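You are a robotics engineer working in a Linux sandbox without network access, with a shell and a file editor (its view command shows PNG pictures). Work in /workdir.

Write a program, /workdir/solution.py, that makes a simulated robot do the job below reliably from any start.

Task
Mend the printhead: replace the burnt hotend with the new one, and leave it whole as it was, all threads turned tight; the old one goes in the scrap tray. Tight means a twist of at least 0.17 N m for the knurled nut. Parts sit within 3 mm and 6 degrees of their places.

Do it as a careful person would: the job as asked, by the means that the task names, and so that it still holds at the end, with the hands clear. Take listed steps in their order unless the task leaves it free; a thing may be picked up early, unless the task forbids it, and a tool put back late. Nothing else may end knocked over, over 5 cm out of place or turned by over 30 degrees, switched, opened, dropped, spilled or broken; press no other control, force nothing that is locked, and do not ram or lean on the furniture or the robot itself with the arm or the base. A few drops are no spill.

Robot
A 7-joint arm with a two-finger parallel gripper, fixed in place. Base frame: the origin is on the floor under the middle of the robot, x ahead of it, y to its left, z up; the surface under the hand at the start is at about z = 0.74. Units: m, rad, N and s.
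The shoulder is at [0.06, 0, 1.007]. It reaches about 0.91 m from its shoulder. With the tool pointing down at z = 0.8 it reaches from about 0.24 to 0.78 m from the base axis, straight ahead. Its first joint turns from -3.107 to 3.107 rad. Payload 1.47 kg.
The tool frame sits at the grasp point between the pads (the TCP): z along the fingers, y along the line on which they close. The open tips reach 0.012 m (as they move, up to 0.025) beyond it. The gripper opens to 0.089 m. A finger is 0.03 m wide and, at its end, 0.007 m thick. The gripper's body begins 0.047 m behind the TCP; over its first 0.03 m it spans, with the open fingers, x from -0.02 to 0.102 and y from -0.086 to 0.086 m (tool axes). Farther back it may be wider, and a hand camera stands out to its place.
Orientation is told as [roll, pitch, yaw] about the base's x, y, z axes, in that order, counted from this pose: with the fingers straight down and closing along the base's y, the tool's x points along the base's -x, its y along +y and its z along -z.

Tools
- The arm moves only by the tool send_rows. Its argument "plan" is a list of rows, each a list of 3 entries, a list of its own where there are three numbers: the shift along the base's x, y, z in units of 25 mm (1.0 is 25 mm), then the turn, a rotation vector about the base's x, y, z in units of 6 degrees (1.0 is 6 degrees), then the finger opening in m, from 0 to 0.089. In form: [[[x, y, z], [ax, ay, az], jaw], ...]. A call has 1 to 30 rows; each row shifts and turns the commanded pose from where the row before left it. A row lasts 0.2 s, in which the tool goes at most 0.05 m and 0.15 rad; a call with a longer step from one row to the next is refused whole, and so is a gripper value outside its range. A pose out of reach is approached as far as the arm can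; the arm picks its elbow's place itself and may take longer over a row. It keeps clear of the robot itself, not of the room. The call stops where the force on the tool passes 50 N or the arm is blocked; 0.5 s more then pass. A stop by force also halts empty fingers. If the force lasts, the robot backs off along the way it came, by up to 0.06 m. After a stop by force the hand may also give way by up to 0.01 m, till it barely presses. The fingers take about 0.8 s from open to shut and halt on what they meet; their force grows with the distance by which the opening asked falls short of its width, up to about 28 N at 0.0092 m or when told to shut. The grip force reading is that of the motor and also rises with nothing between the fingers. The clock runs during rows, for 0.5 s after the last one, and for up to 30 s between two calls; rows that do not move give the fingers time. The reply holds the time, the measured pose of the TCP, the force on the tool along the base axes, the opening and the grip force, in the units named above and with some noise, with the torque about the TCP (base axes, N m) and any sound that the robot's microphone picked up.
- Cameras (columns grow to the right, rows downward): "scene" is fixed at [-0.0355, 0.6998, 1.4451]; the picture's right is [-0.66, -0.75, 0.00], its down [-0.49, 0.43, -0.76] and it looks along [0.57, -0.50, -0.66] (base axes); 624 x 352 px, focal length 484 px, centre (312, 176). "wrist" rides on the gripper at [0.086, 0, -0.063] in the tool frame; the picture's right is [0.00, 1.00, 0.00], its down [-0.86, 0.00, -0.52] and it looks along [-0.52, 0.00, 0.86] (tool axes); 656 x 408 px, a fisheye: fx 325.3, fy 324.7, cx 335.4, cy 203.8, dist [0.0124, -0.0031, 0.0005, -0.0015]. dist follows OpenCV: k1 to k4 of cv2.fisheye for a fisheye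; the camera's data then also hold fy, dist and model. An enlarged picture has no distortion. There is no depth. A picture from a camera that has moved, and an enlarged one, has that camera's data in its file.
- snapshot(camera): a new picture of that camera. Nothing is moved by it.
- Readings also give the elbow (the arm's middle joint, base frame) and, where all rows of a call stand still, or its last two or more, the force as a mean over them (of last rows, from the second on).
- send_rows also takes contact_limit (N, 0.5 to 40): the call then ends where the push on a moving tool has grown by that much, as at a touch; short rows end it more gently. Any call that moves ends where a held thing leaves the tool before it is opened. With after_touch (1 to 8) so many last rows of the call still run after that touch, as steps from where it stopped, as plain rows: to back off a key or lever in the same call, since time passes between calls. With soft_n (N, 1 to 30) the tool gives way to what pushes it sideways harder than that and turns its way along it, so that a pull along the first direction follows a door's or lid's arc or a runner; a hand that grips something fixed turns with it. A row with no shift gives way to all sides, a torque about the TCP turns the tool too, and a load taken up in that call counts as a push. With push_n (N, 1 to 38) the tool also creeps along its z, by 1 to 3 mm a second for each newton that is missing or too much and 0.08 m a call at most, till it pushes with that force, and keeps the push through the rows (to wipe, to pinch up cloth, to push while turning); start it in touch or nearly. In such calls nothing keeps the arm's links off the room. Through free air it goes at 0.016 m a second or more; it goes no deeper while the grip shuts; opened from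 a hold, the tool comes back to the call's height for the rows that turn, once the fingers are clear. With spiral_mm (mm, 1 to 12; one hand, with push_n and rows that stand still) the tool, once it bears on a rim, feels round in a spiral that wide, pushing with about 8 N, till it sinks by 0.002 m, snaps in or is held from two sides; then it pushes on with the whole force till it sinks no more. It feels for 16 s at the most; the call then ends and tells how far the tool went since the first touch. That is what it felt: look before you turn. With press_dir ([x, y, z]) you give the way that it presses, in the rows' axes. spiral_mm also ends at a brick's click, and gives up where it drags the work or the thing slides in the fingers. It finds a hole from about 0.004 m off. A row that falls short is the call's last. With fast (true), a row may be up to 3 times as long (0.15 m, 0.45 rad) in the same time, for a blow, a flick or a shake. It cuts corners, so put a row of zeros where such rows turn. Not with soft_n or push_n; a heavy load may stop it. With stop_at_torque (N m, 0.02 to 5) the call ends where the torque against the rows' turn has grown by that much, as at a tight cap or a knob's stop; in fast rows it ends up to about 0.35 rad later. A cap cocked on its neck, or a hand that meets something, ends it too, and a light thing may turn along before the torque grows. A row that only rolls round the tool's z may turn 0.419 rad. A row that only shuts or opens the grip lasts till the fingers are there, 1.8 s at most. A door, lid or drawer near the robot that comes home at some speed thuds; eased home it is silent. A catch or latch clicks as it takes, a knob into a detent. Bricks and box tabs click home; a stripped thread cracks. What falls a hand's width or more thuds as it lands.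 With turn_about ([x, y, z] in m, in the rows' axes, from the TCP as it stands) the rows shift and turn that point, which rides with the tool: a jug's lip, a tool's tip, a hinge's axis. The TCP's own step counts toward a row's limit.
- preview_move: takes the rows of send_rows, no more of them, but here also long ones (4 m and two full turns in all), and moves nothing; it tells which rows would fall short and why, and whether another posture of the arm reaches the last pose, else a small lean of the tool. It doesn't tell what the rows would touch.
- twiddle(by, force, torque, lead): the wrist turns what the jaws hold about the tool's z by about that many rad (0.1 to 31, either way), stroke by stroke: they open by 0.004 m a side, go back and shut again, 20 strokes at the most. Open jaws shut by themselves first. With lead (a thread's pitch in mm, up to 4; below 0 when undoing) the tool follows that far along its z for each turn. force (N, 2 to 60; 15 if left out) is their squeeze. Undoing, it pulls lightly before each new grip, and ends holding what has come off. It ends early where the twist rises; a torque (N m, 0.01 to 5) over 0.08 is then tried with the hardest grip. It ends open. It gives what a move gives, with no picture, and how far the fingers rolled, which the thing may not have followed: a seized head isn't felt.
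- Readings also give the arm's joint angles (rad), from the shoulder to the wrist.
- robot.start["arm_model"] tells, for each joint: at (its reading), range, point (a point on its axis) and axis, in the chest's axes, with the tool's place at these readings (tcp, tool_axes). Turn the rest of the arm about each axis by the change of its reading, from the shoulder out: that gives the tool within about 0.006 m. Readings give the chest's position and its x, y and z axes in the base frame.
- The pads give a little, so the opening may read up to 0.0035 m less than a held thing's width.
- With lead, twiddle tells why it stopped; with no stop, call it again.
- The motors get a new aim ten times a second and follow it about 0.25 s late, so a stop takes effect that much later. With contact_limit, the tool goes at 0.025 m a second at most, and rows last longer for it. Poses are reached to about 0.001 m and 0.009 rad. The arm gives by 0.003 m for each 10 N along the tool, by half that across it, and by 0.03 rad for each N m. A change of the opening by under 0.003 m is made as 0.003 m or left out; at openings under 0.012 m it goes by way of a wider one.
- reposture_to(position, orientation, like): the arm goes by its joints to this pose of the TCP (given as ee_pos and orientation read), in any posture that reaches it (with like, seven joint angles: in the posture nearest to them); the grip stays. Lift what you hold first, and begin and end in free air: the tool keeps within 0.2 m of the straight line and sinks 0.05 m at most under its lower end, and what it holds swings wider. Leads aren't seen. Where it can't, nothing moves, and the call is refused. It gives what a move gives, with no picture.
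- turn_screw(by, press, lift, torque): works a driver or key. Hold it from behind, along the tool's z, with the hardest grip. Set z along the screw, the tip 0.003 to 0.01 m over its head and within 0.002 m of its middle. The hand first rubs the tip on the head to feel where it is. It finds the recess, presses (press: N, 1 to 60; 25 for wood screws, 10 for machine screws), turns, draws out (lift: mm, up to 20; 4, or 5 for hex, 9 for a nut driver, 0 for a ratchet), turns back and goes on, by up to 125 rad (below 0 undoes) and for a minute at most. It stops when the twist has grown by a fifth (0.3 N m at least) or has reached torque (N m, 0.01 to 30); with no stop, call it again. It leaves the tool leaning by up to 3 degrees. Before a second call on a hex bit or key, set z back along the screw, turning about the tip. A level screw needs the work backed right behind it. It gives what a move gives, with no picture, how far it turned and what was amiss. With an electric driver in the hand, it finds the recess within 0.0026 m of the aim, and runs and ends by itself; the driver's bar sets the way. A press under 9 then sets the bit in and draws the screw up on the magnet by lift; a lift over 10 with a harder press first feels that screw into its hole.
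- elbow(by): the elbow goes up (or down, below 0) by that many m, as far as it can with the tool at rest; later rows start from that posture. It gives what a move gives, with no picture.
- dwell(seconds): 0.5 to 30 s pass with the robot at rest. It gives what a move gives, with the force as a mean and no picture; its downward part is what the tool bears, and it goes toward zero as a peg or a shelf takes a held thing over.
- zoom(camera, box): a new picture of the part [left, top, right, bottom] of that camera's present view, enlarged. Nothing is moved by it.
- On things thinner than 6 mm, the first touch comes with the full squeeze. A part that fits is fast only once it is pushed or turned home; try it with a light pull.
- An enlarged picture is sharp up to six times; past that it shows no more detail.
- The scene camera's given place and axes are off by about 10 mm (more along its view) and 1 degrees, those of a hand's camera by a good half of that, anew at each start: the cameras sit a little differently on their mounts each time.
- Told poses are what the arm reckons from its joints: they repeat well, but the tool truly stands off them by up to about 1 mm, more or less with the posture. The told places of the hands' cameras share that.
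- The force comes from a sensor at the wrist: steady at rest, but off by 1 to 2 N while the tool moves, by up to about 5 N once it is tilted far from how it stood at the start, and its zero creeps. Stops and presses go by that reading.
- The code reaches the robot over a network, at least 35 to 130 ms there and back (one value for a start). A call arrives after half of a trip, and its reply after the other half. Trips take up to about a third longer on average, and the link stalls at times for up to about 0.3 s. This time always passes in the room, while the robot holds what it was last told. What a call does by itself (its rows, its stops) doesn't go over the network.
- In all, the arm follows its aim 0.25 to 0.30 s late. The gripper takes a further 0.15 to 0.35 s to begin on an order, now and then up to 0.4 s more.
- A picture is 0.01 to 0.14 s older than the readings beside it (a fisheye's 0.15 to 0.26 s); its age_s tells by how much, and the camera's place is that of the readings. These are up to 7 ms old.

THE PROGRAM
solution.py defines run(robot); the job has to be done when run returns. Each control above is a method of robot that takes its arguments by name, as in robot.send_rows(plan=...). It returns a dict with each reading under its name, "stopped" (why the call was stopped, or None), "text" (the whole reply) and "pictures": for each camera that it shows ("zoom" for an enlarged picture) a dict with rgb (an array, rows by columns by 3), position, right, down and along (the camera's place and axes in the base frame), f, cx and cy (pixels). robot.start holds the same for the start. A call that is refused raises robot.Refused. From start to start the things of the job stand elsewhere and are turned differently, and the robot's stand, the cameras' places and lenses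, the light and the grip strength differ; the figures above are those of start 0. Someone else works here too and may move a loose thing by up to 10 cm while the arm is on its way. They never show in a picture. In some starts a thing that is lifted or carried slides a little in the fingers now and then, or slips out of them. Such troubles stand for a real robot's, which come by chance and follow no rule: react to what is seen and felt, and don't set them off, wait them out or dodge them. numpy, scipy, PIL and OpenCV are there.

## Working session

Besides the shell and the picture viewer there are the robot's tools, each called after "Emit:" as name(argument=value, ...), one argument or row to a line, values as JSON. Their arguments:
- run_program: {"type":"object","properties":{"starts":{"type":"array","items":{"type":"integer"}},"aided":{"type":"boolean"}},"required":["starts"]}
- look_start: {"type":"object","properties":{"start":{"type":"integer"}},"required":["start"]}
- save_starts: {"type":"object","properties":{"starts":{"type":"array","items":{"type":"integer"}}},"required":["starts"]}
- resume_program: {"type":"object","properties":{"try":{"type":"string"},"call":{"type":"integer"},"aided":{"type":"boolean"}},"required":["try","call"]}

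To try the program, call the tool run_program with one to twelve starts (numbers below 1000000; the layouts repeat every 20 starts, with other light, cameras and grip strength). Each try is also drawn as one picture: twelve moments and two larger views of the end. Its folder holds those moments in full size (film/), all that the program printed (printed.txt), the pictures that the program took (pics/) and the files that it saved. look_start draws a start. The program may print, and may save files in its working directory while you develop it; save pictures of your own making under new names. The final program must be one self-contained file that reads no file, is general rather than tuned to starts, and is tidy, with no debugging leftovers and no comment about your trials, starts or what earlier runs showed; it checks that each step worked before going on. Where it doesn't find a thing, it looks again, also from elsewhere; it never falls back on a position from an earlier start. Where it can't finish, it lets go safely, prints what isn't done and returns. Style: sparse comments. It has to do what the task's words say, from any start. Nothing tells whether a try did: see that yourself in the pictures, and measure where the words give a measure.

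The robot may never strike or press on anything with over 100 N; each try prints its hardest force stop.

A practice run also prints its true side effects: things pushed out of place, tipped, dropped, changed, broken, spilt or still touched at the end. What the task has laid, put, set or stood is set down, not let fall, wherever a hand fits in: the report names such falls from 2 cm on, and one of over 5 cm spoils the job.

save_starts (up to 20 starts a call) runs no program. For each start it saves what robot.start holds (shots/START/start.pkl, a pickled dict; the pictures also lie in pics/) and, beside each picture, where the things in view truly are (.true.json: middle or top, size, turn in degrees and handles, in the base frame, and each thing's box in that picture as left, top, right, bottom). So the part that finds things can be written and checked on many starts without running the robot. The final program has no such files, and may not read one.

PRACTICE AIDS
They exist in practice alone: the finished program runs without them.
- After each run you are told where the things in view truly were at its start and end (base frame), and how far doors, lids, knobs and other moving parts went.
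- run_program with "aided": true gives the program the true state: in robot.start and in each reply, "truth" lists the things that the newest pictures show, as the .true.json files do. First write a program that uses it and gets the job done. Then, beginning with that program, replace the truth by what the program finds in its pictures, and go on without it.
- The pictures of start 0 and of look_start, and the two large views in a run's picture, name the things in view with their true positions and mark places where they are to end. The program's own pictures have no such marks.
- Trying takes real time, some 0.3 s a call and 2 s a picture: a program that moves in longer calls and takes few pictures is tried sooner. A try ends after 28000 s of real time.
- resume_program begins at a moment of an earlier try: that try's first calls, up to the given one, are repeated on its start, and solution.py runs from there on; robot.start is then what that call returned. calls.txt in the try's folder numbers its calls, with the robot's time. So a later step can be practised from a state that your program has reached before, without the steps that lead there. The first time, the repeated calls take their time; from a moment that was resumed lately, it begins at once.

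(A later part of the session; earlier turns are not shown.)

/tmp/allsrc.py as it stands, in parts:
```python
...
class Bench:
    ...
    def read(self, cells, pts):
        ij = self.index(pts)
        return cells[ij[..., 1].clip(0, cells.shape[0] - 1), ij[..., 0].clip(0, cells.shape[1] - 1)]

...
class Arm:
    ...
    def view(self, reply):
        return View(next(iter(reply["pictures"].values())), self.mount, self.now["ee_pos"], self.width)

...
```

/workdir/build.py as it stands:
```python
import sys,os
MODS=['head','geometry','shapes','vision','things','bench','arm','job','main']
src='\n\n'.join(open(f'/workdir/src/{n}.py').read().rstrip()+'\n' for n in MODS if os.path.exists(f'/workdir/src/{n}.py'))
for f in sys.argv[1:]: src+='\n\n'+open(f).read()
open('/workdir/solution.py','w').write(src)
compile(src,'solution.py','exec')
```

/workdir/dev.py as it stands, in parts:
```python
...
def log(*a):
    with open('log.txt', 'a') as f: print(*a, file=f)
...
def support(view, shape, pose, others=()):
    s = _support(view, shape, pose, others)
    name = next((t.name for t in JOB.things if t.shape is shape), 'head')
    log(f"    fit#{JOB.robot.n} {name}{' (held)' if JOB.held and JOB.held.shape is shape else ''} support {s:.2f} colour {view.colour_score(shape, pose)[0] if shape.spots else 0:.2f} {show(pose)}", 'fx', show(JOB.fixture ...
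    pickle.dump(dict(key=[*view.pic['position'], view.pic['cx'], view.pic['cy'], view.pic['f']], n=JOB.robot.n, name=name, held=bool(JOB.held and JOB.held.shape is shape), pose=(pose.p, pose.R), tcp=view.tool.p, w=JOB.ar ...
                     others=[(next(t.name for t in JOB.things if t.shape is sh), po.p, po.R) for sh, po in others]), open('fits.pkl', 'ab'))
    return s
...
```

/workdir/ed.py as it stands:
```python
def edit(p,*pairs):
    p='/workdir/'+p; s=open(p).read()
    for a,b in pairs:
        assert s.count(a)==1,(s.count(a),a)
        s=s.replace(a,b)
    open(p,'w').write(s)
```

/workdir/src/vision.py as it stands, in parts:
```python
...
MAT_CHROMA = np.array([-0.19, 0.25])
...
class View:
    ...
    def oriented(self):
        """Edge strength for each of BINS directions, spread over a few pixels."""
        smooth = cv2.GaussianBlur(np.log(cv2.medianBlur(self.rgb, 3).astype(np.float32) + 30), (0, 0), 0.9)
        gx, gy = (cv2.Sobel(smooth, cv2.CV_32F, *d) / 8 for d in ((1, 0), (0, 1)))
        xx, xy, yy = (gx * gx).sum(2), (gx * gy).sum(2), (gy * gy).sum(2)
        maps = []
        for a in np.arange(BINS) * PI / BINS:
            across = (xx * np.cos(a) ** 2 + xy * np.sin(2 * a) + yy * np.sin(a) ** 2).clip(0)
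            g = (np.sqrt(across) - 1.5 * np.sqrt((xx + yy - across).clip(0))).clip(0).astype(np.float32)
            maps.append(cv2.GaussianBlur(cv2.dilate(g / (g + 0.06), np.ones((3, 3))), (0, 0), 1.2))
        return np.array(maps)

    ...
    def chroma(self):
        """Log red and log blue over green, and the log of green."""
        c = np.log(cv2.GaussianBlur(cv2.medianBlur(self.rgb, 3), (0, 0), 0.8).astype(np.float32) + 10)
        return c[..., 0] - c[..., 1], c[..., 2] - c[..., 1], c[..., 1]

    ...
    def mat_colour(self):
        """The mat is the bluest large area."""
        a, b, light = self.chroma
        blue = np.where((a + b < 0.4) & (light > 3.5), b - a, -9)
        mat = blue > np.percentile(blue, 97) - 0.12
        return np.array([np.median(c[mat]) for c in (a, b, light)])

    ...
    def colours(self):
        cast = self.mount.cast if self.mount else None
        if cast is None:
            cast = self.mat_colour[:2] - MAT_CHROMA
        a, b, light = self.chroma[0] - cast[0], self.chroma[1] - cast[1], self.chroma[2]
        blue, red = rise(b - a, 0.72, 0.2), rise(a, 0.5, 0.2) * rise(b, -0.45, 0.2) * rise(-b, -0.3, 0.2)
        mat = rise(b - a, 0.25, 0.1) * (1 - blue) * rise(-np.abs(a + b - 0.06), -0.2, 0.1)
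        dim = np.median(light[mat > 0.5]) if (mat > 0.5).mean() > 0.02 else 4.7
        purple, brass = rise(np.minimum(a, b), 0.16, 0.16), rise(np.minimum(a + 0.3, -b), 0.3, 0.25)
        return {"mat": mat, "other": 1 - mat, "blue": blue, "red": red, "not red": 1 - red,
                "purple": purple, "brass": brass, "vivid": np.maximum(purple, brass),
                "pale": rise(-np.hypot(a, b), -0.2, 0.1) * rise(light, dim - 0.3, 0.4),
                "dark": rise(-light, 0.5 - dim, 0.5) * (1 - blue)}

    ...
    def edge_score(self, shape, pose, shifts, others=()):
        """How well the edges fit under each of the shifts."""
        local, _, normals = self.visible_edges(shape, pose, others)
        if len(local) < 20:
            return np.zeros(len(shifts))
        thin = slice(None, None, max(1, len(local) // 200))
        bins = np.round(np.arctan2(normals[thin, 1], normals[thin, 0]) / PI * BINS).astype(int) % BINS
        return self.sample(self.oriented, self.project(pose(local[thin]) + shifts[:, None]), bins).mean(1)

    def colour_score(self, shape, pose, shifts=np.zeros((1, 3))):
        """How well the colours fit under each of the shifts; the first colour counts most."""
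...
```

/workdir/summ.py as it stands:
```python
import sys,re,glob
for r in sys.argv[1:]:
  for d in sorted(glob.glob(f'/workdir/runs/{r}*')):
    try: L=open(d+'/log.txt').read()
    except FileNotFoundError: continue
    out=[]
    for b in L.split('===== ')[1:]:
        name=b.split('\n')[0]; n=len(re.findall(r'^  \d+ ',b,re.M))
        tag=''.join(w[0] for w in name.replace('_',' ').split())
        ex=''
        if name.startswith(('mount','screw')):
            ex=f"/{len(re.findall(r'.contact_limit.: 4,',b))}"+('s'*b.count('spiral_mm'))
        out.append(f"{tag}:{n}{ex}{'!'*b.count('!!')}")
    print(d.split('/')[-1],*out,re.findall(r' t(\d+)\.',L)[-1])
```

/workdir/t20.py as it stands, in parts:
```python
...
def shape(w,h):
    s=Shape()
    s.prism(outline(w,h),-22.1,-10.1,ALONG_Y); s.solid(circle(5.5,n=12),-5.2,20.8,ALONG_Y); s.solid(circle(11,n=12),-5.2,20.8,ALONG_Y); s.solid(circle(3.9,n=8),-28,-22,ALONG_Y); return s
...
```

Emit:
run_program(
  starts=[0,3,5,7,8,10,13,14,15,16,18,19],
  aided=true,
)

```text
start 0: the simulator could not run this start; take another

start 3: the program ran to its end; ended at 1164 s after 709 calls; force stops 0; side effects: none; picture: runs/032_start3/film.png
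truly, at the start (base frame, m): new hotend middle [0.13, 0.449, 0.751], turned -119.0 degrees; purple clamp middle [0.173, 0.555, 0.774], turned -45.0 degrees; grey fan cover middle [0.173, 0.555, 0.798], turned -45.0 degrees; knurled nut middle [0.15, 0.578, 0.813], turned -45.0 degrees; knurled nut middle [0.196, 0.532, 0.813], turned -45.0 degrees; burnt hotend middle [0.168, 0.55, 0.769], turned -45.0 degrees; scrap tray top [-0.003, 0.741, 0.744], turned -31.0 degrees; leaflet middle [0.368, 0.624, 0.873], turned -51.0 degrees
truly, at the end (base frame, m): new hotend middle [0.168, 0.551, 0.769], turned -45.0 degrees; purple clamp middle [0.173, 0.556, 0.774], turned -45.0 degrees; black fan middle [0.173, 0.556, 0.793], turned -45.0 degrees; grey fan cover middle [0.173, 0.555, 0.798], turned -45.0 degrees; knurled nut middle [0.15, 0.578, 0.813], turned -110.0 degrees; knurled nut middle [0.196, 0.532, 0.813], turned -98.0 degrees; burnt hotend middle [0.0, 0.74, 0.755], turned -32.0 degrees; scrap tray top [-0.003, 0.741, 0.744], turned -31.0 degrees; leaflet middle [0.368, 0.624, 0.873], turned -51.0 degrees; scrap tray middle [-0.003, 0.741, 0.753], turned -31.0 degrees
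The hotend is replaced and both nuts are tight.

start 5: the simulator could not run this start; take another

start 7: the simulator could not run this start; take another

start 8: the program ran to its end; ended at 1095 s after 650 calls; force stops 0; side effects: none; picture: runs/032_start8/film.png
truly, at the start (base frame, m): new hotend middle [0.464, 0.051, 0.751], turned 70.0 degrees; purple clamp middle [0.465, 0.27, 0.774], turned -90.0 degrees; black fan middle [0.465, 0.27, 0.793], turned -90.0 degrees; grey fan cover middle [0.465, 0.27, 0.798], turned -90.0 degrees; knurled nut middle [0.465, 0.303, 0.813], turned -90.0 degrees; knurled nut middle [0.465, 0.237, 0.813], turned -90.0 degrees; burnt hotend middle [0.458, 0.27, 0.769], turned -90.0 degrees; scrap tray top [0.457, 0.416, 0.744], turned -55.0 degrees; scrap tray middle [0.457, 0.416, 0.753], turned -55.0 degrees
truly, at the end (base frame, m): new hotend middle [0.458, 0.27, 0.769], turned -90.0 degrees; purple clamp middle [0.465, 0.27, 0.774], turned -90.0 degrees; black fan middle [0.465, 0.271, 0.793], turned -90.0 degrees; grey fan cover middle [0.465, 0.27, 0.798], turned -89.0 degrees; knurled nut middle [0.465, 0.303, 0.819], turned 132.0 degrees; knurled nut middle [0.465, 0.237, 0.813], turned -151.0 degrees; burnt hotend middle [0.459, 0.418, 0.755], turned 21.0 degrees; scrap tray top [0.457, 0.416, 0.744], turned -55.0 degrees; leaflet middle [0.682, 0.301, 0.873], turned -92.0 degrees; scrap tray middle [0.457, 0.416, 0.753], turned -55.0 degrees
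Stopped: it found no way there; nothing moved. Not done: screw a nut on tight.

start 10: the program ran to its end; ended at 1333 s after 769 calls; force stops 0; side effects: none; picture: runs/032_start10/film.png
truly, at the start (base frame, m): new hotend middle [0.347, 0.421, 0.751], turned -160.0 degrees; purple clamp middle [0.244, 0.484, 0.774], turned -45.0 degrees; black fan middle [0.244, 0.484, 0.793], turned -45.0 degrees; grey fan cover middle [0.244, 0.484, 0.798], turned -45.0 degrees; knurled nut middle [0.221, 0.508, 0.813], turned -45.0 degrees; knurled nut middle [0.267, 0.461, 0.813], turned -45.0 degrees; burnt hotend middle [0.239, 0.479, 0.769], turned -45.0 degrees; scrap tray top [0.104, 0.541, 0.744], turned -13.0 degrees; leaflet middle [0.466, 0.558, 0.873], turned -52.0 degrees
truly, at the end (base frame, m): new hotend middle [0.239, 0.48, 0.769], turned -45.0 degrees; purple clamp middle [0.244, 0.485, 0.774], turned -45.0 degrees; black fan middle [0.244, 0.485, 0.793], turned -45.0 degrees; grey fan cover middle [0.244, 0.485, 0.798], turned -45.0 degrees; knurled nut middle [0.221, 0.508, 0.813], turned 91.0 degrees; knurled nut middle [0.267, 0.461, 0.813], turned -89.0 degrees; burnt hotend middle [0.107, 0.54, 0.755], turned -14.0 degrees; scrap tray top [0.104, 0.541, 0.744], turned -13.0 degrees; scrap tray middle [0.104, 0.541, 0.753], turned -13.0 degrees; leaflet middle [0.466, 0.558, 0.873], turned -52.0 degrees
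The hotend is replaced and both nuts are tight.

start 13: the program did not end by itself; ended at 30 s after 17 calls; force stops 0; side effects: none; picture: runs/032_start13/film.png
truly, at the start (base frame, m): new hotend middle [0.573, 0.2, 0.751], turned 42.0 degrees; purple clamp middle [0.565, 0.07, 0.774], turned -90.0 degrees; black fan middle [0.565, 0.07, 0.793], turned -90.0 degrees; grey fan cover middle [0.565, 0.07, 0.798], turned -90.0 degrees; knurled nut middle [0.565, 0.103, 0.813], turned -90.0 degrees; knurled nut middle [0.565, 0.037, 0.813], turned -90.0 degrees; burnt hotend middle [0.558, 0.07, 0.769], turned -90.0 degrees; scrap tray top [0.58, 0.319, 0.744], turned -74.0 degrees; scrap tray middle [0.58, 0.319, 0.753], turned -74.0 degrees; orange filament spool middle [0.495, 0.6, 0.816], turned -85.0 degrees
truly, at the end (base frame, m): new hotend middle [0.573, 0.2, 0.751], turned 42.0 degrees; purple clamp middle [0.565, 0.07, 0.774], turned -90.0 degrees; black fan middle [0.565, 0.07, 0.793], turned -90.0 degrees; grey fan cover middle [0.565, 0.07, 0.798], turned -90.0 degrees; knurled nut middle [0.565, 0.103, 0.813], turned -90.0 degrees; knurled nut middle [0.565, 0.037, 0.813], turned -90.0 degrees; burnt hotend middle [0.558, 0.07, 0.769], turned -90.0 degrees; scrap tray top [0.58, 0.319, 0.744], turned -74.0 degrees; leaflet middle [0.789, 0.119, 0.873], turned -93.0 degrees; scrap tray middle [0.58, 0.319, 0.753], turned -74.0 degrees

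start 14: the program ran to its end; ended at 1179 s after 692 calls; force stops 0; side effects: none; picture: runs/032_start14/film.png
truly, at the start (base frame, m): new hotend middle [0.374, 0.16, 0.751], turned -177.0 degrees; purple clamp middle [0.465, 0.27, 0.774], turned -90.0 degrees; black fan middle [0.465, 0.27, 0.793], turned -90.0 degrees; grey fan cover middle [0.465, 0.27, 0.798], turned -90.0 degrees; knurled nut middle [0.465, 0.303, 0.813], turned -90.0 degrees; knurled nut middle [0.465, 0.237, 0.813], turned -90.0 degrees; burnt hotend middle [0.458, 0.27, 0.769], turned -90.0 degrees; scrap tray top [0.409, 0.51, 0.744], turned -98.0 degrees; leaflet middle [0.672, 0.211, 0.873], turned -89.0 degrees
truly, at the end (base frame, m): new hotend middle [0.458, 0.27, 0.769], turned -90.0 degrees; purple clamp middle [0.465, 0.27, 0.774], turned -90.0 degrees; black fan middle [0.464, 0.27, 0.793], turned -90.0 degrees; grey fan cover middle [0.466, 0.269, 0.798], turned -90.0 degrees; knurled nut middle [0.465, 0.303, 0.813], turned -155.0 degrees; knurled nut middle [0.465, 0.237, 0.813], turned -148.0 degrees; burnt hotend middle [0.406, 0.51, 0.755], turned -23.0 degrees; scrap tray top [0.409, 0.51, 0.744], turned -98.0 degrees; leaflet middle [0.672, 0.211, 0.873], turned -89.0 degrees; scrap tray middle [0.409, 0.51, 0.753], turned -98.0 degrees
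The hotend is replaced and both nuts are tight.

start 15: the program ran to its end; ended at 1162 s after 703 calls; force stops 0; side effects: none; picture: runs/032_start15/film.png
truly, at the start (base frame, m): new hotend middle [0.556, -0.091, 0.751], turned -39.0 degrees; purple clamp middle [0.465, 0.17, 0.774], turned -90.0 degrees; black fan middle [0.465, 0.17, 0.793], turned -90.0 degrees; grey fan cover middle [0.465, 0.17, 0.798], turned -90.0 degrees; knurled nut middle [0.465, 0.203, 0.813], turned -90.0 degrees; knurled nut middle [0.465, 0.137, 0.813], turned -90.0 degrees; burnt hotend middle [0.457, 0.17, 0.769], turned -90.0 degrees; scrap tray top [0.388, 0.381, 0.744], turned -82.0 degrees; leaflet middle [0.672, 0.184, 0.873], turned -89.0 degrees; scrap tray middle [0.388, 0.381, 0.753], turned -82.0 degrees
truly, at the end (base frame, m): new hotend middle [0.458, 0.17, 0.769], turned -90.0 degrees; purple clamp middle [0.465, 0.171, 0.774], turned -90.0 degrees; black fan middle [0.465, 0.171, 0.793], turned 180.0 degrees; grey fan cover middle [0.465, 0.17, 0.798], turned -90.0 degrees; knurled nut middle [0.465, 0.203, 0.813], turned -145.0 degrees; knurled nut middle [0.465, 0.137, 0.813], turned -138.0 degrees; burnt hotend middle [0.383, 0.382, 0.755], turned -7.0 degrees; scrap tray top [0.388, 0.381, 0.744], turned -82.0 degrees; leaflet middle [0.672, 0.184, 0.873], turned -89.0 degrees; scrap tray middle [0.388, 0.381, 0.753], turned -82.0 degrees
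The hotend is replaced and both nuts are tight.

start 16: the program did not end by itself; ended at 31 s after 17 calls; force stops 0; side effects: none; picture: runs/032_start16/film.png
truly, at the start (base frame, m): new hotend middle [0.158, 0.462, 0.751], turned -91.0 degrees; purple clamp middle [0.244, 0.555, 0.774], turned -45.0 degrees; black fan middle [0.244, 0.555, 0.793], turned -45.0 degrees; grey fan cover middle [0.244, 0.555, 0.798], turned -45.0 degrees; knurled nut middle [0.221, 0.578, 0.813], turned -45.0 degrees; knurled nut middle [0.267, 0.532, 0.813], turned -45.0 degrees; burnt hotend middle [0.239, 0.55, 0.769], turned -45.0 degrees; scrap tray top [0.108, 0.644, 0.744], turned -73.0 degrees
truly, at the end (base frame, m): new hotend middle [0.158, 0.462, 0.751], turned -91.0 degrees; purple clamp middle [0.244, 0.555, 0.774], turned -45.0 degrees; black fan middle [0.244, 0.555, 0.793], turned -45.0 degrees; grey fan cover middle [0.244, 0.555, 0.798], turned -45.0 degrees; knurled nut middle [0.221, 0.578, 0.813], turned -45.0 degrees; knurled nut middle [0.267, 0.532, 0.813], turned -45.0 degrees; burnt hotend middle [0.239, 0.55, 0.769], turned -45.0 degrees; scrap tray top [0.108, 0.644, 0.744], turned -73.0 degrees; scrap tray middle [0.108, 0.644, 0.753], turned -73.0 degrees; leaflet middle [0.382, 0.719, 0.873], turned -45.0 degrees

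start 18: the program ran to its end; ended at 1164 s after 701 calls; force stops 0; side effects: none; picture: runs/032_start18/film.png
truly, at the start (base frame, m): new hotend middle [0.623, 0.131, 0.751], turned -78.0 degrees; purple clamp middle [0.597, 0.272, 0.774], turned -45.0 degrees; black fan middle [0.597, 0.272, 0.793], turned -45.0 degrees; grey fan cover middle [0.597, 0.272, 0.798], turned -45.0 degrees; knurled nut middle [0.574, 0.296, 0.813], turned -45.0 degrees; knurled nut middle [0.621, 0.249, 0.813], turned -45.0 degrees; burnt hotend middle [0.592, 0.267, 0.769], turned -45.0 degrees; scrap tray top [0.393, 0.401, 0.744], turned -48.0 degrees; scrap tray middle [0.393, 0.401, 0.753], turned -48.0 degrees
truly, at the end (base frame, m): new hotend middle [0.592, 0.268, 0.769], turned -45.0 degrees; purple clamp middle [0.597, 0.273, 0.774], turned -45.0 degrees; black fan middle [0.597, 0.274, 0.793], turned -45.0 degrees; grey fan cover middle [0.597, 0.272, 0.798], turned -45.0 degrees; knurled nut middle [0.574, 0.296, 0.813], turned -58.0 degrees; knurled nut middle [0.621, 0.249, 0.813], turned -53.0 degrees; burnt hotend middle [0.389, 0.4, 0.755], turned 27.0 degrees; scrap tray top [0.393, 0.401, 0.744], turned -48.0 degrees; leaflet middle [0.754, 0.44, 0.873], turned -44.0 degrees; scrap tray middle [0.393, 0.401, 0.753], turned -48.0 degrees
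The hotend is replaced and both nuts are tight.

start 19: the program ran to its end; ended at 1233 s after 756 calls; force stops 0; side effects: none; picture: runs/032_start19/film.png
truly, at the start (base frame, m): new hotend middle [0.723, -0.216, 0.751], turned 95.0 degrees; purple clamp middle [0.665, 0.02, 0.774], turned -90.0 degrees; black fan middle [0.665, 0.02, 0.793], turned -90.0 degrees; grey fan cover middle [0.665, 0.02, 0.798], turned -90.0 degrees; knurled nut middle [0.665, 0.053, 0.813], turned -90.0 degrees; knurled nut middle [0.665, -0.013, 0.813], turned -90.0 degrees; burnt hotend middle [0.658, 0.02, 0.769], turned -90.0 degrees; scrap tray top [0.702, 0.256, 0.744], turned -74.0 degrees; scrap tray middle [0.702, 0.256, 0.753], turned -74.0 degrees; orange filament spool middle [0.595, 0.55, 0.816], turned -85.0 degrees
truly, at the end (base frame, m): new hotend middle [0.658, 0.02, 0.769], turned -90.0 degrees; purple clamp middle [0.665, 0.02, 0.774], turned -90.0 degrees; black fan middle [0.665, 0.021, 0.793], turned -90.0 degrees; grey fan cover middle [0.665, 0.02, 0.798], turned -90.0 degrees; knurled nut middle [0.665, 0.053, 0.813], turned -129.0 degrees; knurled nut middle [0.665, -0.013, 0.813], turned -118.0 degrees; burnt hotend middle [0.704, 0.253, 0.755], turned -74.0 degrees; scrap tray top [0.702, 0.256, 0.744], turned -74.0 degrees; leaflet middle [0.882, 0.016, 0.873], turned -89.0 degrees; scrap tray middle [0.702, 0.256, 0.753], turned -74.0 degrees
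The hotend is replaced and both nuts are tight.
```

```bash
cd /workdir; ls -d runs/032*; for s in 13 16; do echo "== $s"; ls runs/032_start$s; cat runs/032_start$s/printed.txt 2>/dev/null | tail -5; tail -n 6 runs/032_start$s/log.txt | cut -c1-230; tail -n 3 runs/032_start$s/calls.txt | cut -c1-200; done; free -m; nproc
```

```text
runs/032_start0
runs/032_start10
runs/032_start13
runs/032_start14
runs/032_start15
runs/032_start16
runs/032_start18
runs/032_start19
runs/032_start3
runs/032_start5
runs/032_start7
runs/032_start8
== 13
calls.txt
film
film.png
fits.pkl
log.txt
pics
printed.txt
solution.py
  14  {'n': 13, 'd': [-20.0, -30.0, 0.0]} t28.1 [0.5201,0.0373,0.8799] [0.002,0.003,-1.571] [0.1,0.1,0.1] 0.0888 0.1 0.0 j3,7 0.202 -1.477 
  16  {'n': 6, 'd': [50.9, 48.7, 0.1]} t30.1 [0.5714,0.0857,0.8796] [-0.005,-0.004,-1.571] [-0.1,0.1,-0.4] 0.0888 0.1 0.0 j3,7 0.229 -1.349 
    fit#17 head support 0.93 colour 0.49 [564.9, 69.6, 740.0] yaw -90.4 tilt 0.0 fx [-3.6, 3.9, -0.0] yaw -0.4 tilt 0.0
    fit#17 head support 0.84 colour 0.84 [564.9, 69.6, 740.0] yaw -90.4 tilt 0.0 fx [-3.6, 3.9, -0.0] yaw -0.4 tilt 0.0
    fit#17 head support 0.93 colour 0.67 [564.9, 69.6, 740.0] yaw -90.4 tilt 0.0 fx [-3.6, 3.9, -0.0] yaw -0.4 tilt 0.0
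    fit#17 head support 0.91 colour 0.47 [564.9, 69.6, 740.0] yaw -90.4 tilt 0.0 fx [-3.6, 3.9, -0.0] yaw -0.4 tilt 0.0
15 28.2 s zoom
16 30.1 s send_rows
17 30.1 s zoom
== 16
calls.txt
film
film.png
fits.pkl
log.txt
pics
printed.txt
solution.py
    fit#17 head support 0.93 colour 0.59 [243.1, 555.6, 740.0] yaw -44.9 tilt 0.0 fx [-0.4, -1.6, -0.0] yaw 0.1 tilt 0.0
    fit#17 head support 0.92 colour 0.53 [243.1, 555.6, 740.0] yaw -44.9 tilt 0.0 fx [-0.4, -1.6, -0.0] yaw 0.1 tilt 0.0
    fit#17 head support 0.93 colour 0.49 [243.1, 555.6, 740.0] yaw -44.9 tilt 0.0 fx [-0.4, -1.6, -0.0] yaw 0.1 tilt 0.0
    fit#17 head support 0.85 colour 0.85 [243.1, 555.6, 740.0] yaw -44.9 tilt 0.0 fx [-0.4, -1.6, -0.0] yaw 0.1 tilt 0.0
    fit#17 head support 0.93 colour 0.59 [243.1, 555.6, 740.0] yaw -44.9 tilt 0.0 fx [-0.4, -1.6, -0.0] yaw 0.1 tilt 0.0
    fit#17 head support 0.92 colour 0.53 [243.1, 555.6, 740.0] yaw -44.9 tilt 0.0 fx [-0.4, -1.6, -0.0] yaw 0.1 tilt 0.0
15 29.1 s zoom
16 30.9 s send_rows
17 31.0 s zoom
               total        used        free      shared  buff/cache   available
Mem:            3984         299        3770          13          76        3684
Swap:              0           0           0
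2
```

```bash
cd /workdir && python3 summ.py 032; grep -E "IDENTIFY|!!|REFUSED" runs/032*/log.txt | cut -c6-230; tail -n 14 runs/032_start8/log.txt | cut -c1-260
```

```text
032_start0 gb:10 31
032_start10 gb:9 ton:107 ton:110 tofc:17 tof:17 toc:17 dbh:20 mnh:18/1 mc:24/3 mf:22/1 mfc:19/1s son:128/1 son:181/1! 1332
032_start13 gb:10 30
032_start14 gb:9 ton:108 ton:107 tofc:15 tof:17 toc:17 dbh:14 mnh:22/1 mc:21/3 mf:22/1 mfc:23/1s son:127/1 son:124/1 1178
032_start15 gb:9 ton:106 ton:112 tofc:17 tof:17 toc:17 dbh:19 mnh:19/1 mc:23/3 mf:29/1 mfc:22/1s son:117/1 son:126/1 1161
032_start16 gb:10 30
032_start18 gb:10 ton:109 ton:113 tofc:16 tof:17 toc:12 dbh:15 mnh:22/1 mc:24/3 mf:18/1 mfc:16/2 son:140/1 son:123/1 1164
032_start19 gb:9 ton:108 ton:113 tofc:17 tof:12 toc:17 dbh:19 mnh:60/4 mc:22/1s mf:20/1 mfc:16/2 son:126/1 son:138/1 1232
032_start3 gb:10 ton:107 ton:115 tofc:17 tof:12 toc:17 dbh:19 mnh:18/1 mc:23/3 mf:21/1 mfc:23/2 son:121/1 son:140/1 1164
032_start5 gb:10 28
032_start7 gb:9 29
032_start8 gb:9 ton:107 ton:111 tofc:15 tof:17 toc:17 dbh:16 mnh:40/4 mc:19/3 mf:22/1 mfc:20/1s son:146/1 son:38/1! 1094
032_start10/log.txt:!! Setback the nut slipped out of the fingers
032_start10/log.txt:IDENTIFY nut 0.87 fx [8.4, -134.3, 13.6] yaw 0.0 tilt 180.0 truth ([8.5, -133.8, 7.0], 180) err 0.4 5s
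032_start15/log.txt:IDENTIFY fan 0.88 fx [-150.8, -185.6, -1.4] yaw 90.5 tilt 0.7 truth ([-151.1, -184.8, 7.0], 0) err 0.9 8s
032_start19/log.txt:IDENTIFY new hotend 0.00 fx [178.0, 54.0, 8.0] yaw 89.9 tilt 0.0 truth ([234.5, 57.6, 11.0], 0) err 56.6 6s
032_start19/log.txt:IDENTIFY new hotend 0.93 fx [236.1, 56.7, 10.1] yaw -174.8 tilt 1.0 truth ([234.5, 57.6, 11.0], 0) err 1.6 9s
032_start8/log.txt:!! Setback the nut slipped out of the fingers
032_start8/log.txt:IDENTIFY nut 0.89 fx [100.5, -58.0, -1.3] yaw 105.3 tilt 2.3 truth ([100.1, -57.2, 7.0], 0) err 1.5 5s
032_start8/log.txt:REFUSED reposture_to it found no way there; nothing moved
  638  {'n': 30, 'd': [53.7, 121.9, 76.3]} t1078.5 [0.4604,0.2919,0.8541] [0.002,-0.005,-1.459] [-0.5,0.0,0.1] 0.0244 27.9 -0.01 j3,7 1.164 -0.621 
  639  {'n': 4, 'd': [5.4, 12.2, -0.1]} t1080.2 [0.4664,0.3046,0.854] [0.0,-0.002,-1.056] [-0.6,0.3,-0.5] 0.0244 28.0 0.0 j3,7 1.19 -0.967 
    fit#640 nut (held) support 0.82 colour 0.39 [466.3, 304.7, 825.1] yaw -90.5 tilt 0.2 fx [-35.8, 1.4, 85.1] yaw -0.3 tilt 0.2
    fit#640 fixture support 0.90 colour 0.00 [464.3, 268.8, 740.0] yaw -90.1 tilt 0.0 fx [0.1, -0.4, 0.0] yaw 0.1 tilt 0.0
  641  {'n': 2, 'd': [-1.9, -3.0, -5.4]} t1082.1 [0.4635,0.3009,0.8481] [0.0,-0.001,-1.047] [-0.5,0.7,-0.5] 0.0244 27.8 -0.01 j3,7 1.19 -0.97 
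  642  {'n': 1, 'd': [0.8, 0.6, 0.4]} t1083.2 [0.4647,0.3018,0.8494] [0.002,-0.001,-1.047] [-0.5,0.7,-0.1] 0.0244 27.7 -0.01 j3,7 1.189 -0.972 
  643  {'n': 1, 'd': [-0.1, -0.1, -0.5]} t1084.3 [0.4647,0.3016,0.8479] [0.0,-0.001,-1.047] [-0.5,0.6,-0.4] 0.0244 27.5 0.0 j3,7 1.187 -0.97 
  644  {'contact_limit': 4, 'n': 10, 'd': [0.0, 0.0, -9.8]} t1087.3 [0.4653,0.3008,0.8395] [0.0,-0.003,-1.047] [-0.1,-0.2,-0.3] 0.0244 28.0 -0.02 j3,7 1.164 -0.962 ['stopped in row 10: the force on the tool changed by as much as was asked; the commanded pose n
  645  {'n': 1, 'd': [0.0, 0.0, 0.0]} t1088.7 [0.4652,0.301,0.8396] [-0.003,0.005,-1.049] [-0.4,0.0,-0.1] 0.0356 0.0 0.0 j3,7 1.168 -0.969 
  646  {'n': 5, 'd': [0.0, 0.0, 35.0]} t1090.6 [0.4654,0.3014,0.8754] [-0.002,0.003,-1.047] [-0.7,0.3,-0.2] 0.0356 0.0 0.0 j3,7 1.243 -1.011 
    fit#647 nut support 0.99 colour 0.47 [464.4, 302.4, 811.9] yaw -90.3 tilt 0.0 fx [-33.5, -0.5, 71.9] yaw 0.0 tilt 0.0
  648  {'n': 7, 'd': [0.0, 0.0, 185.5]} t1093.3 [0.4654,0.301,1.0604] [-0.002,0.003,-1.051] [-0.1,0.1,0.0] 0.0356 0.1 0.0 j3,7 1.489 -1.148 
REFUSED reposture_to it found no way there; nothing moved
  649  {'n': 1, 'd': [0.0, 0.0, 0.0]} t1094.7 [0.465,0.3014,1.0601] [-0.004,0.003,-1.049] [-0.4,0.5,-0.2] 0.0356 0.1 -0.01 j3,7 1.487 -1.148 
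```

```bash
cd /workdir; for s in 0 5 7 13 16 3; do d=runs/032_start$s; echo "== $s: $(ls $d | tr '\n' ' ') fits: $(grep -c 'head support' $d/log.txt) lines: $(wc -l < $d/log.txt) printed: $(wc -c < $d/printed.txt 2>/dev/null)"; stat -c '%y %n' $d/log.txt $d/calls.txt 2>/dev/null | cut -c12-19,36-; done; dmesg 2>/dev/null | tail -5; cat /sys/fs/cgroup/memory.events /sys/fs/cgroup/memory.max /sys/fs/cgroup/memory.peak 2>/dev/null
```

```text
== 0: fits.pkl log.txt pics printed.txt solution.py  fits: 32 lines: 43 printed: 0
03:13:40 runs/032_start0/log.txt
== 5: fits.pkl log.txt pics printed.txt solution.py  fits: 28 lines: 39 printed: 0
03:13:39 runs/032_start5/log.txt
== 7: fits.pkl log.txt pics printed.txt solution.py  fits: 28 lines: 38 printed: 0
03:13:38 runs/032_start7/log.txt
== 13: calls.txt film film.png fits.pkl log.txt pics printed.txt solution.py  fits: 4 lines: 15 printed: 0
03:08:59 runs/032_start13/log.txt
00:00:00 runs/032_start13/calls.txt
== 16: calls.txt film film.png fits.pkl log.txt pics printed.txt solution.py  fits: 28 lines: 39 printed: 0
03:10:28 runs/032_start16/log.txt
00:00:00 runs/032_start16/calls.txt
== 3: calls.txt film film.png fits.pkl log.txt map1.png map6.png pics printed.txt solution.py state_1.pkl state_10.pkl state_11.pkl state_12.pkl state_13.pkl state_2.pkl state_3.pkl state_4.pkl state_5.pkl state_6.pkl state_7.pkl state_8.pkl state_9.pkl  fits: 36 lines: 765 printed: 48
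03:30:12 runs/032_start3/log.txt
00:00:00 runs/032_start3/calls.txt
```

```bash
cd /workdir && ls runs/032_start13/pics | head -30; head -n 12 runs/032_start13/log.txt | cut -c1-170
```

```text
000_scene.json
000_scene.png
000_wrist.json
000_wrist.png
005_wrist.json
005_wrist.png
007_wrist.json
007_wrist.png
010_wrist.json
010_wrist.png
014_zoom.json
014_zoom.png
016_zoom.json
016_zoom.png
019_zoom.json
019_zoom.png
021_zoom.json
021_zoom.png
===== get_bearings
  1  {'n': 1, 'd': [0.0, 0.0, 20.0]} t3.5 [0.3558,0.3384,1.0599] [0.0,0.0,0.0] [-0.3,0.4,-0.3] 0.0888 0.2 0.0 j3,7 0.021 -2.29 
  2 reposture_to {'position': [0.4485, 0.08900000000000004, 1.03], 'orientation': [0, 0, -1.5707963267948968], 'like': [0.19589438147935812, 0, 0, 1.9, 0, 1.4, -1.3749019
  3  {'n': 2, 'd': [0.0, 0.0, 0.0]} t6.6 [0.4485,0.0886,1.0303] [-0.002,0.003,-1.568] [-0.1,0.3,-0.4] 0.0888 0.1 0.01 j3,7 0.007 -1.354 
  5  {'n': 7, 'd': [72.5, -103.0, -20.0]} t9.8 [0.5208,-0.014,1.0104] [-0.002,0.002,-1.573] [-0.1,0.1,0.4] 0.0888 0.1 -0.01 j3,7 -0.14 -1.595 
  7  {'n': 25, 'd': [0.0, 160.0, 0.0]} t15.6 [0.5209,0.1474,1.0104] [0.0,-0.002,1.572] [0.4,0.3,-0.3] 0.0888 0.1 -0.01 j3,7 0.084 1.88 
  9  {'n': 7, 'd': [40.0, -80.0, -60.0]} t17.8 [0.5614,0.0672,0.9502] [0.0,-0.002,1.572] [-0.3,0.5,0.0] 0.0888 0.2 -0.01 j3,7 0.002 1.702 
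  10  {'contact_limit': 8, 'n': 8, 'd': [0.0, 0.0, -70.0]} t21.4 [0.5609,0.0672,0.88] [0.0,0.0,1.572] [-0.4,0.1,-0.1] 0.0888 0.2 0.01 j3,7 0.002 1.702 
  12  {'n': 13, 'd': [-20.0, 0.0, 0.0]} t24.8 [0.5404,0.0671,0.8795] [0.0,0.002,-3.14] [-0.1,0.2,-0.1] 0.0888 0.0 0.0 j3,7 0.136 0.157 
  14  {'n': 13, 'd': [-20.0, -30.0, 0.0]} t28.1 [0.5201,0.0373,0.8799] [0.002,0.003,-1.571] [0.1,0.1,0.1] 0.0888 0.1 0.0 j3,7 0.202 -1.477 
  16  {'n': 6, 'd': [50.9, 48.7, 0.1]} t30.1 [0.5714,0.0857,0.8796] [-0.005,-0.004,-1.571] [-0.1,0.1,-0.4] 0.0888 0.1 0.0 j3,7 0.229 -1.349 
    fit#17 head support 0.93 colour 0.49 [564.9, 69.6, 740.0] yaw -90.4 tilt 0.0 fx [-3.6, 3.9, -0.0] yaw -0.4 tilt 0.0
```

```bash
cd /workdir
python3 - <<'EOF'
from ed import edit
edit('src/vision.py',('''            maps.append(cv2.GaussianBlur(cv2.dilate(g / (g + 0.06), np.ones((3, 3))), (0, 0), 1.2))
''','''            g = cv2.GaussianBlur(cv2.dilate(g / (g + 0.06), np.ones((3, 3))), (0, 0), 1.2)
            maps.append(np.round(g * 255).astype(np.uint8))
'''),('shifts[:, None]), bins).mean(1)','shifts[:, None]), bins).mean(1) / 255'),
('cast = self.mat_colour[:2] - MAT_CHROMA\n        a, b, light = self.chroma[0] - cast[0], self.chroma[1] - cast[1], self.chroma[2]',
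 'cast = self.mat_colour[:2] - MAT_CHROMA\n        a, b, light = self.chroma[0] - float(cast[0]), self.chroma[1] - float(cast[1]), self.chroma[2]'))
edit('dev.py',(" colour {view.colour_score(shape, pose)[0] if shape.spots else 0:.2f}",""))
EOF
python3 t24.py | tail -5; python3 - <<'EOF'
import re,glob
for d in sorted(glob.glob('/workdir/runs/032_start*')):
    out=[]
    for b in open(d+'/log.txt').read().split('===== ')[1:]:
        j=[float(x) for x in re.findall(r'j3,7 (\S+)',b)]
        if j: out.append(f"{max(j,key=abs):.1f}"+'R'*b.count('reposture'))
    if len(out)>2: print(d[-7:],*out)
EOF
cat > e9.py <<'EOF'
def run(robot):
    def show(tag,r): print(tag,r['joint angles'],r['elbow'],r['ee_pos'],r['time'],r['stopped'],[l for l in r['text'].split('\n') if 'elbow' in l and not l.startswith('elbow:')])
    show('start',robot.start)
    for by in (0.1,0.1,-0.05,0.2):
        try: show(f'elbow{by}',robot.elbow(by=by))
        except robot.Refused as e: print('refused',e)
EOF
python3 build.py e9.py
```

```text
bench 173 MB peak 169 MB now 5.5 s
(656, 656, 3)
fit_mount 222 MB peak 222 MB now 23.1 s
hunt scrap tray 236 MB peak 236 MB now 23.9 s
hunt new hotend 239 MB peak 239 MB now 24.9 s
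start10 0.3R 0.5 0.7 0.7 0.6 0.6 0.6 -0.3 0.3 0.4 0.4 0.7 2.2R
start14 -0.2R 0.4 0.6 0.4 0.6 0.6 0.5 -0.4 -0.4 -0.1 -0.3 0.2 0.5
start15 -0.3R 0.3 0.4 0.4 0.5 0.5 1.2 0.6 0.4 0.6 0.2 0.3 0.4
start18 -0.8R 0.4 0.6 0.5 0.5 0.5 0.7 0.2 0.5 0.5 0.5 0.6 0.6
start19 -0.5R -0.3 0.4 0.2 0.3 0.3 0.3 -0.3 0.2 0.3 0.2 0.4 0.5
_start3 0.6R 0.9 0.9 0.7 0.7 0.7 0.7 0.2 0.4 0.5 0.5 0.8 0.9
_start8 -0.2R 0.5 0.6 0.5 0.6 0.6 0.5 0.4 0.7 0.7 0.7 0.8 1.5R
```

Emit:
resume_program(
  try="032_start8",
  call=647,
)

```text
start 8: the program ran to its end; ended at 1096 s after 4 calls; force stops 0; side effects: none; picture: runs/033_start8/film.png
truly, at the start (base frame, m): new hotend middle [0.464, 0.051, 0.751], turned 70.0 degrees; purple clamp middle [0.465, 0.27, 0.774], turned -90.0 degrees; black fan middle [0.465, 0.27, 0.793], turned -90.0 degrees; grey fan cover middle [0.465, 0.27, 0.798], turned -90.0 degrees; knurled nut middle [0.465, 0.303, 0.813], turned -90.0 degrees; knurled nut middle [0.465, 0.237, 0.813], turned -90.0 degrees; burnt hotend middle [0.458, 0.27, 0.769], turned -90.0 degrees; scrap tray top [0.457, 0.416, 0.744], turned -55.0 degrees; scrap tray middle [0.457, 0.416, 0.753], turned -55.0 degrees
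truly, at the end (base frame, m): new hotend middle [0.458, 0.27, 0.769], turned -90.0 degrees; purple clamp middle [0.465, 0.27, 0.774], turned -90.0 degrees; grey fan cover middle [0.465, 0.27, 0.798], turned -89.0 degrees; knurled nut middle [0.465, 0.303, 0.819], turned 132.0 degrees; knurled nut middle [0.465, 0.237, 0.813], turned -151.0 degrees; burnt hotend middle [0.459, 0.418, 0.755], turned 21.0 degrees; scrap tray top [0.457, 0.416, 0.744], turned -55.0 degrees; scrap tray middle [0.457, 0.416, 0.753], turned -55.0 degrees; leaflet middle [0.682, 0.301, 0.873], turned -92.0 degrees
start [-0.464, 0.576, 1.243, 2.002, -0.637, 1.035, -1.011] [0.238, -0.0329, 1.244] [0.465, 0.3017, 0.8754] 1090.8 None []
elbow0.1 [0.108, 0.262, 0.559, 2.037, -0.169, 0.89, -1.332] [0.1751, 0.0409, 1.2778] [0.4649, 0.3016, 0.875] 1092.4 None []
elbow0.1 [0.106, 0.262, 0.56, 2.039, -0.173, 0.888, -1.33] [0.1749, 0.0398, 1.2779] [0.4651, 0.3014, 0.8746] 1093.4 None []
elbow-0.05 [-0.501, 0.658, 1.312, 1.991, -0.726, 1.084, -0.953] [0.251, -0.047, 1.2311] [0.4657, 0.302, 0.8758] 1095.0 None []
elbow0.2 [-0.106, 0.314, 0.794, 2.03, -0.278, 0.908, -1.257] [0.189, 0.0242, 1.2739] [0.4657, 0.3015, 0.875] 1096.4 None []
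```

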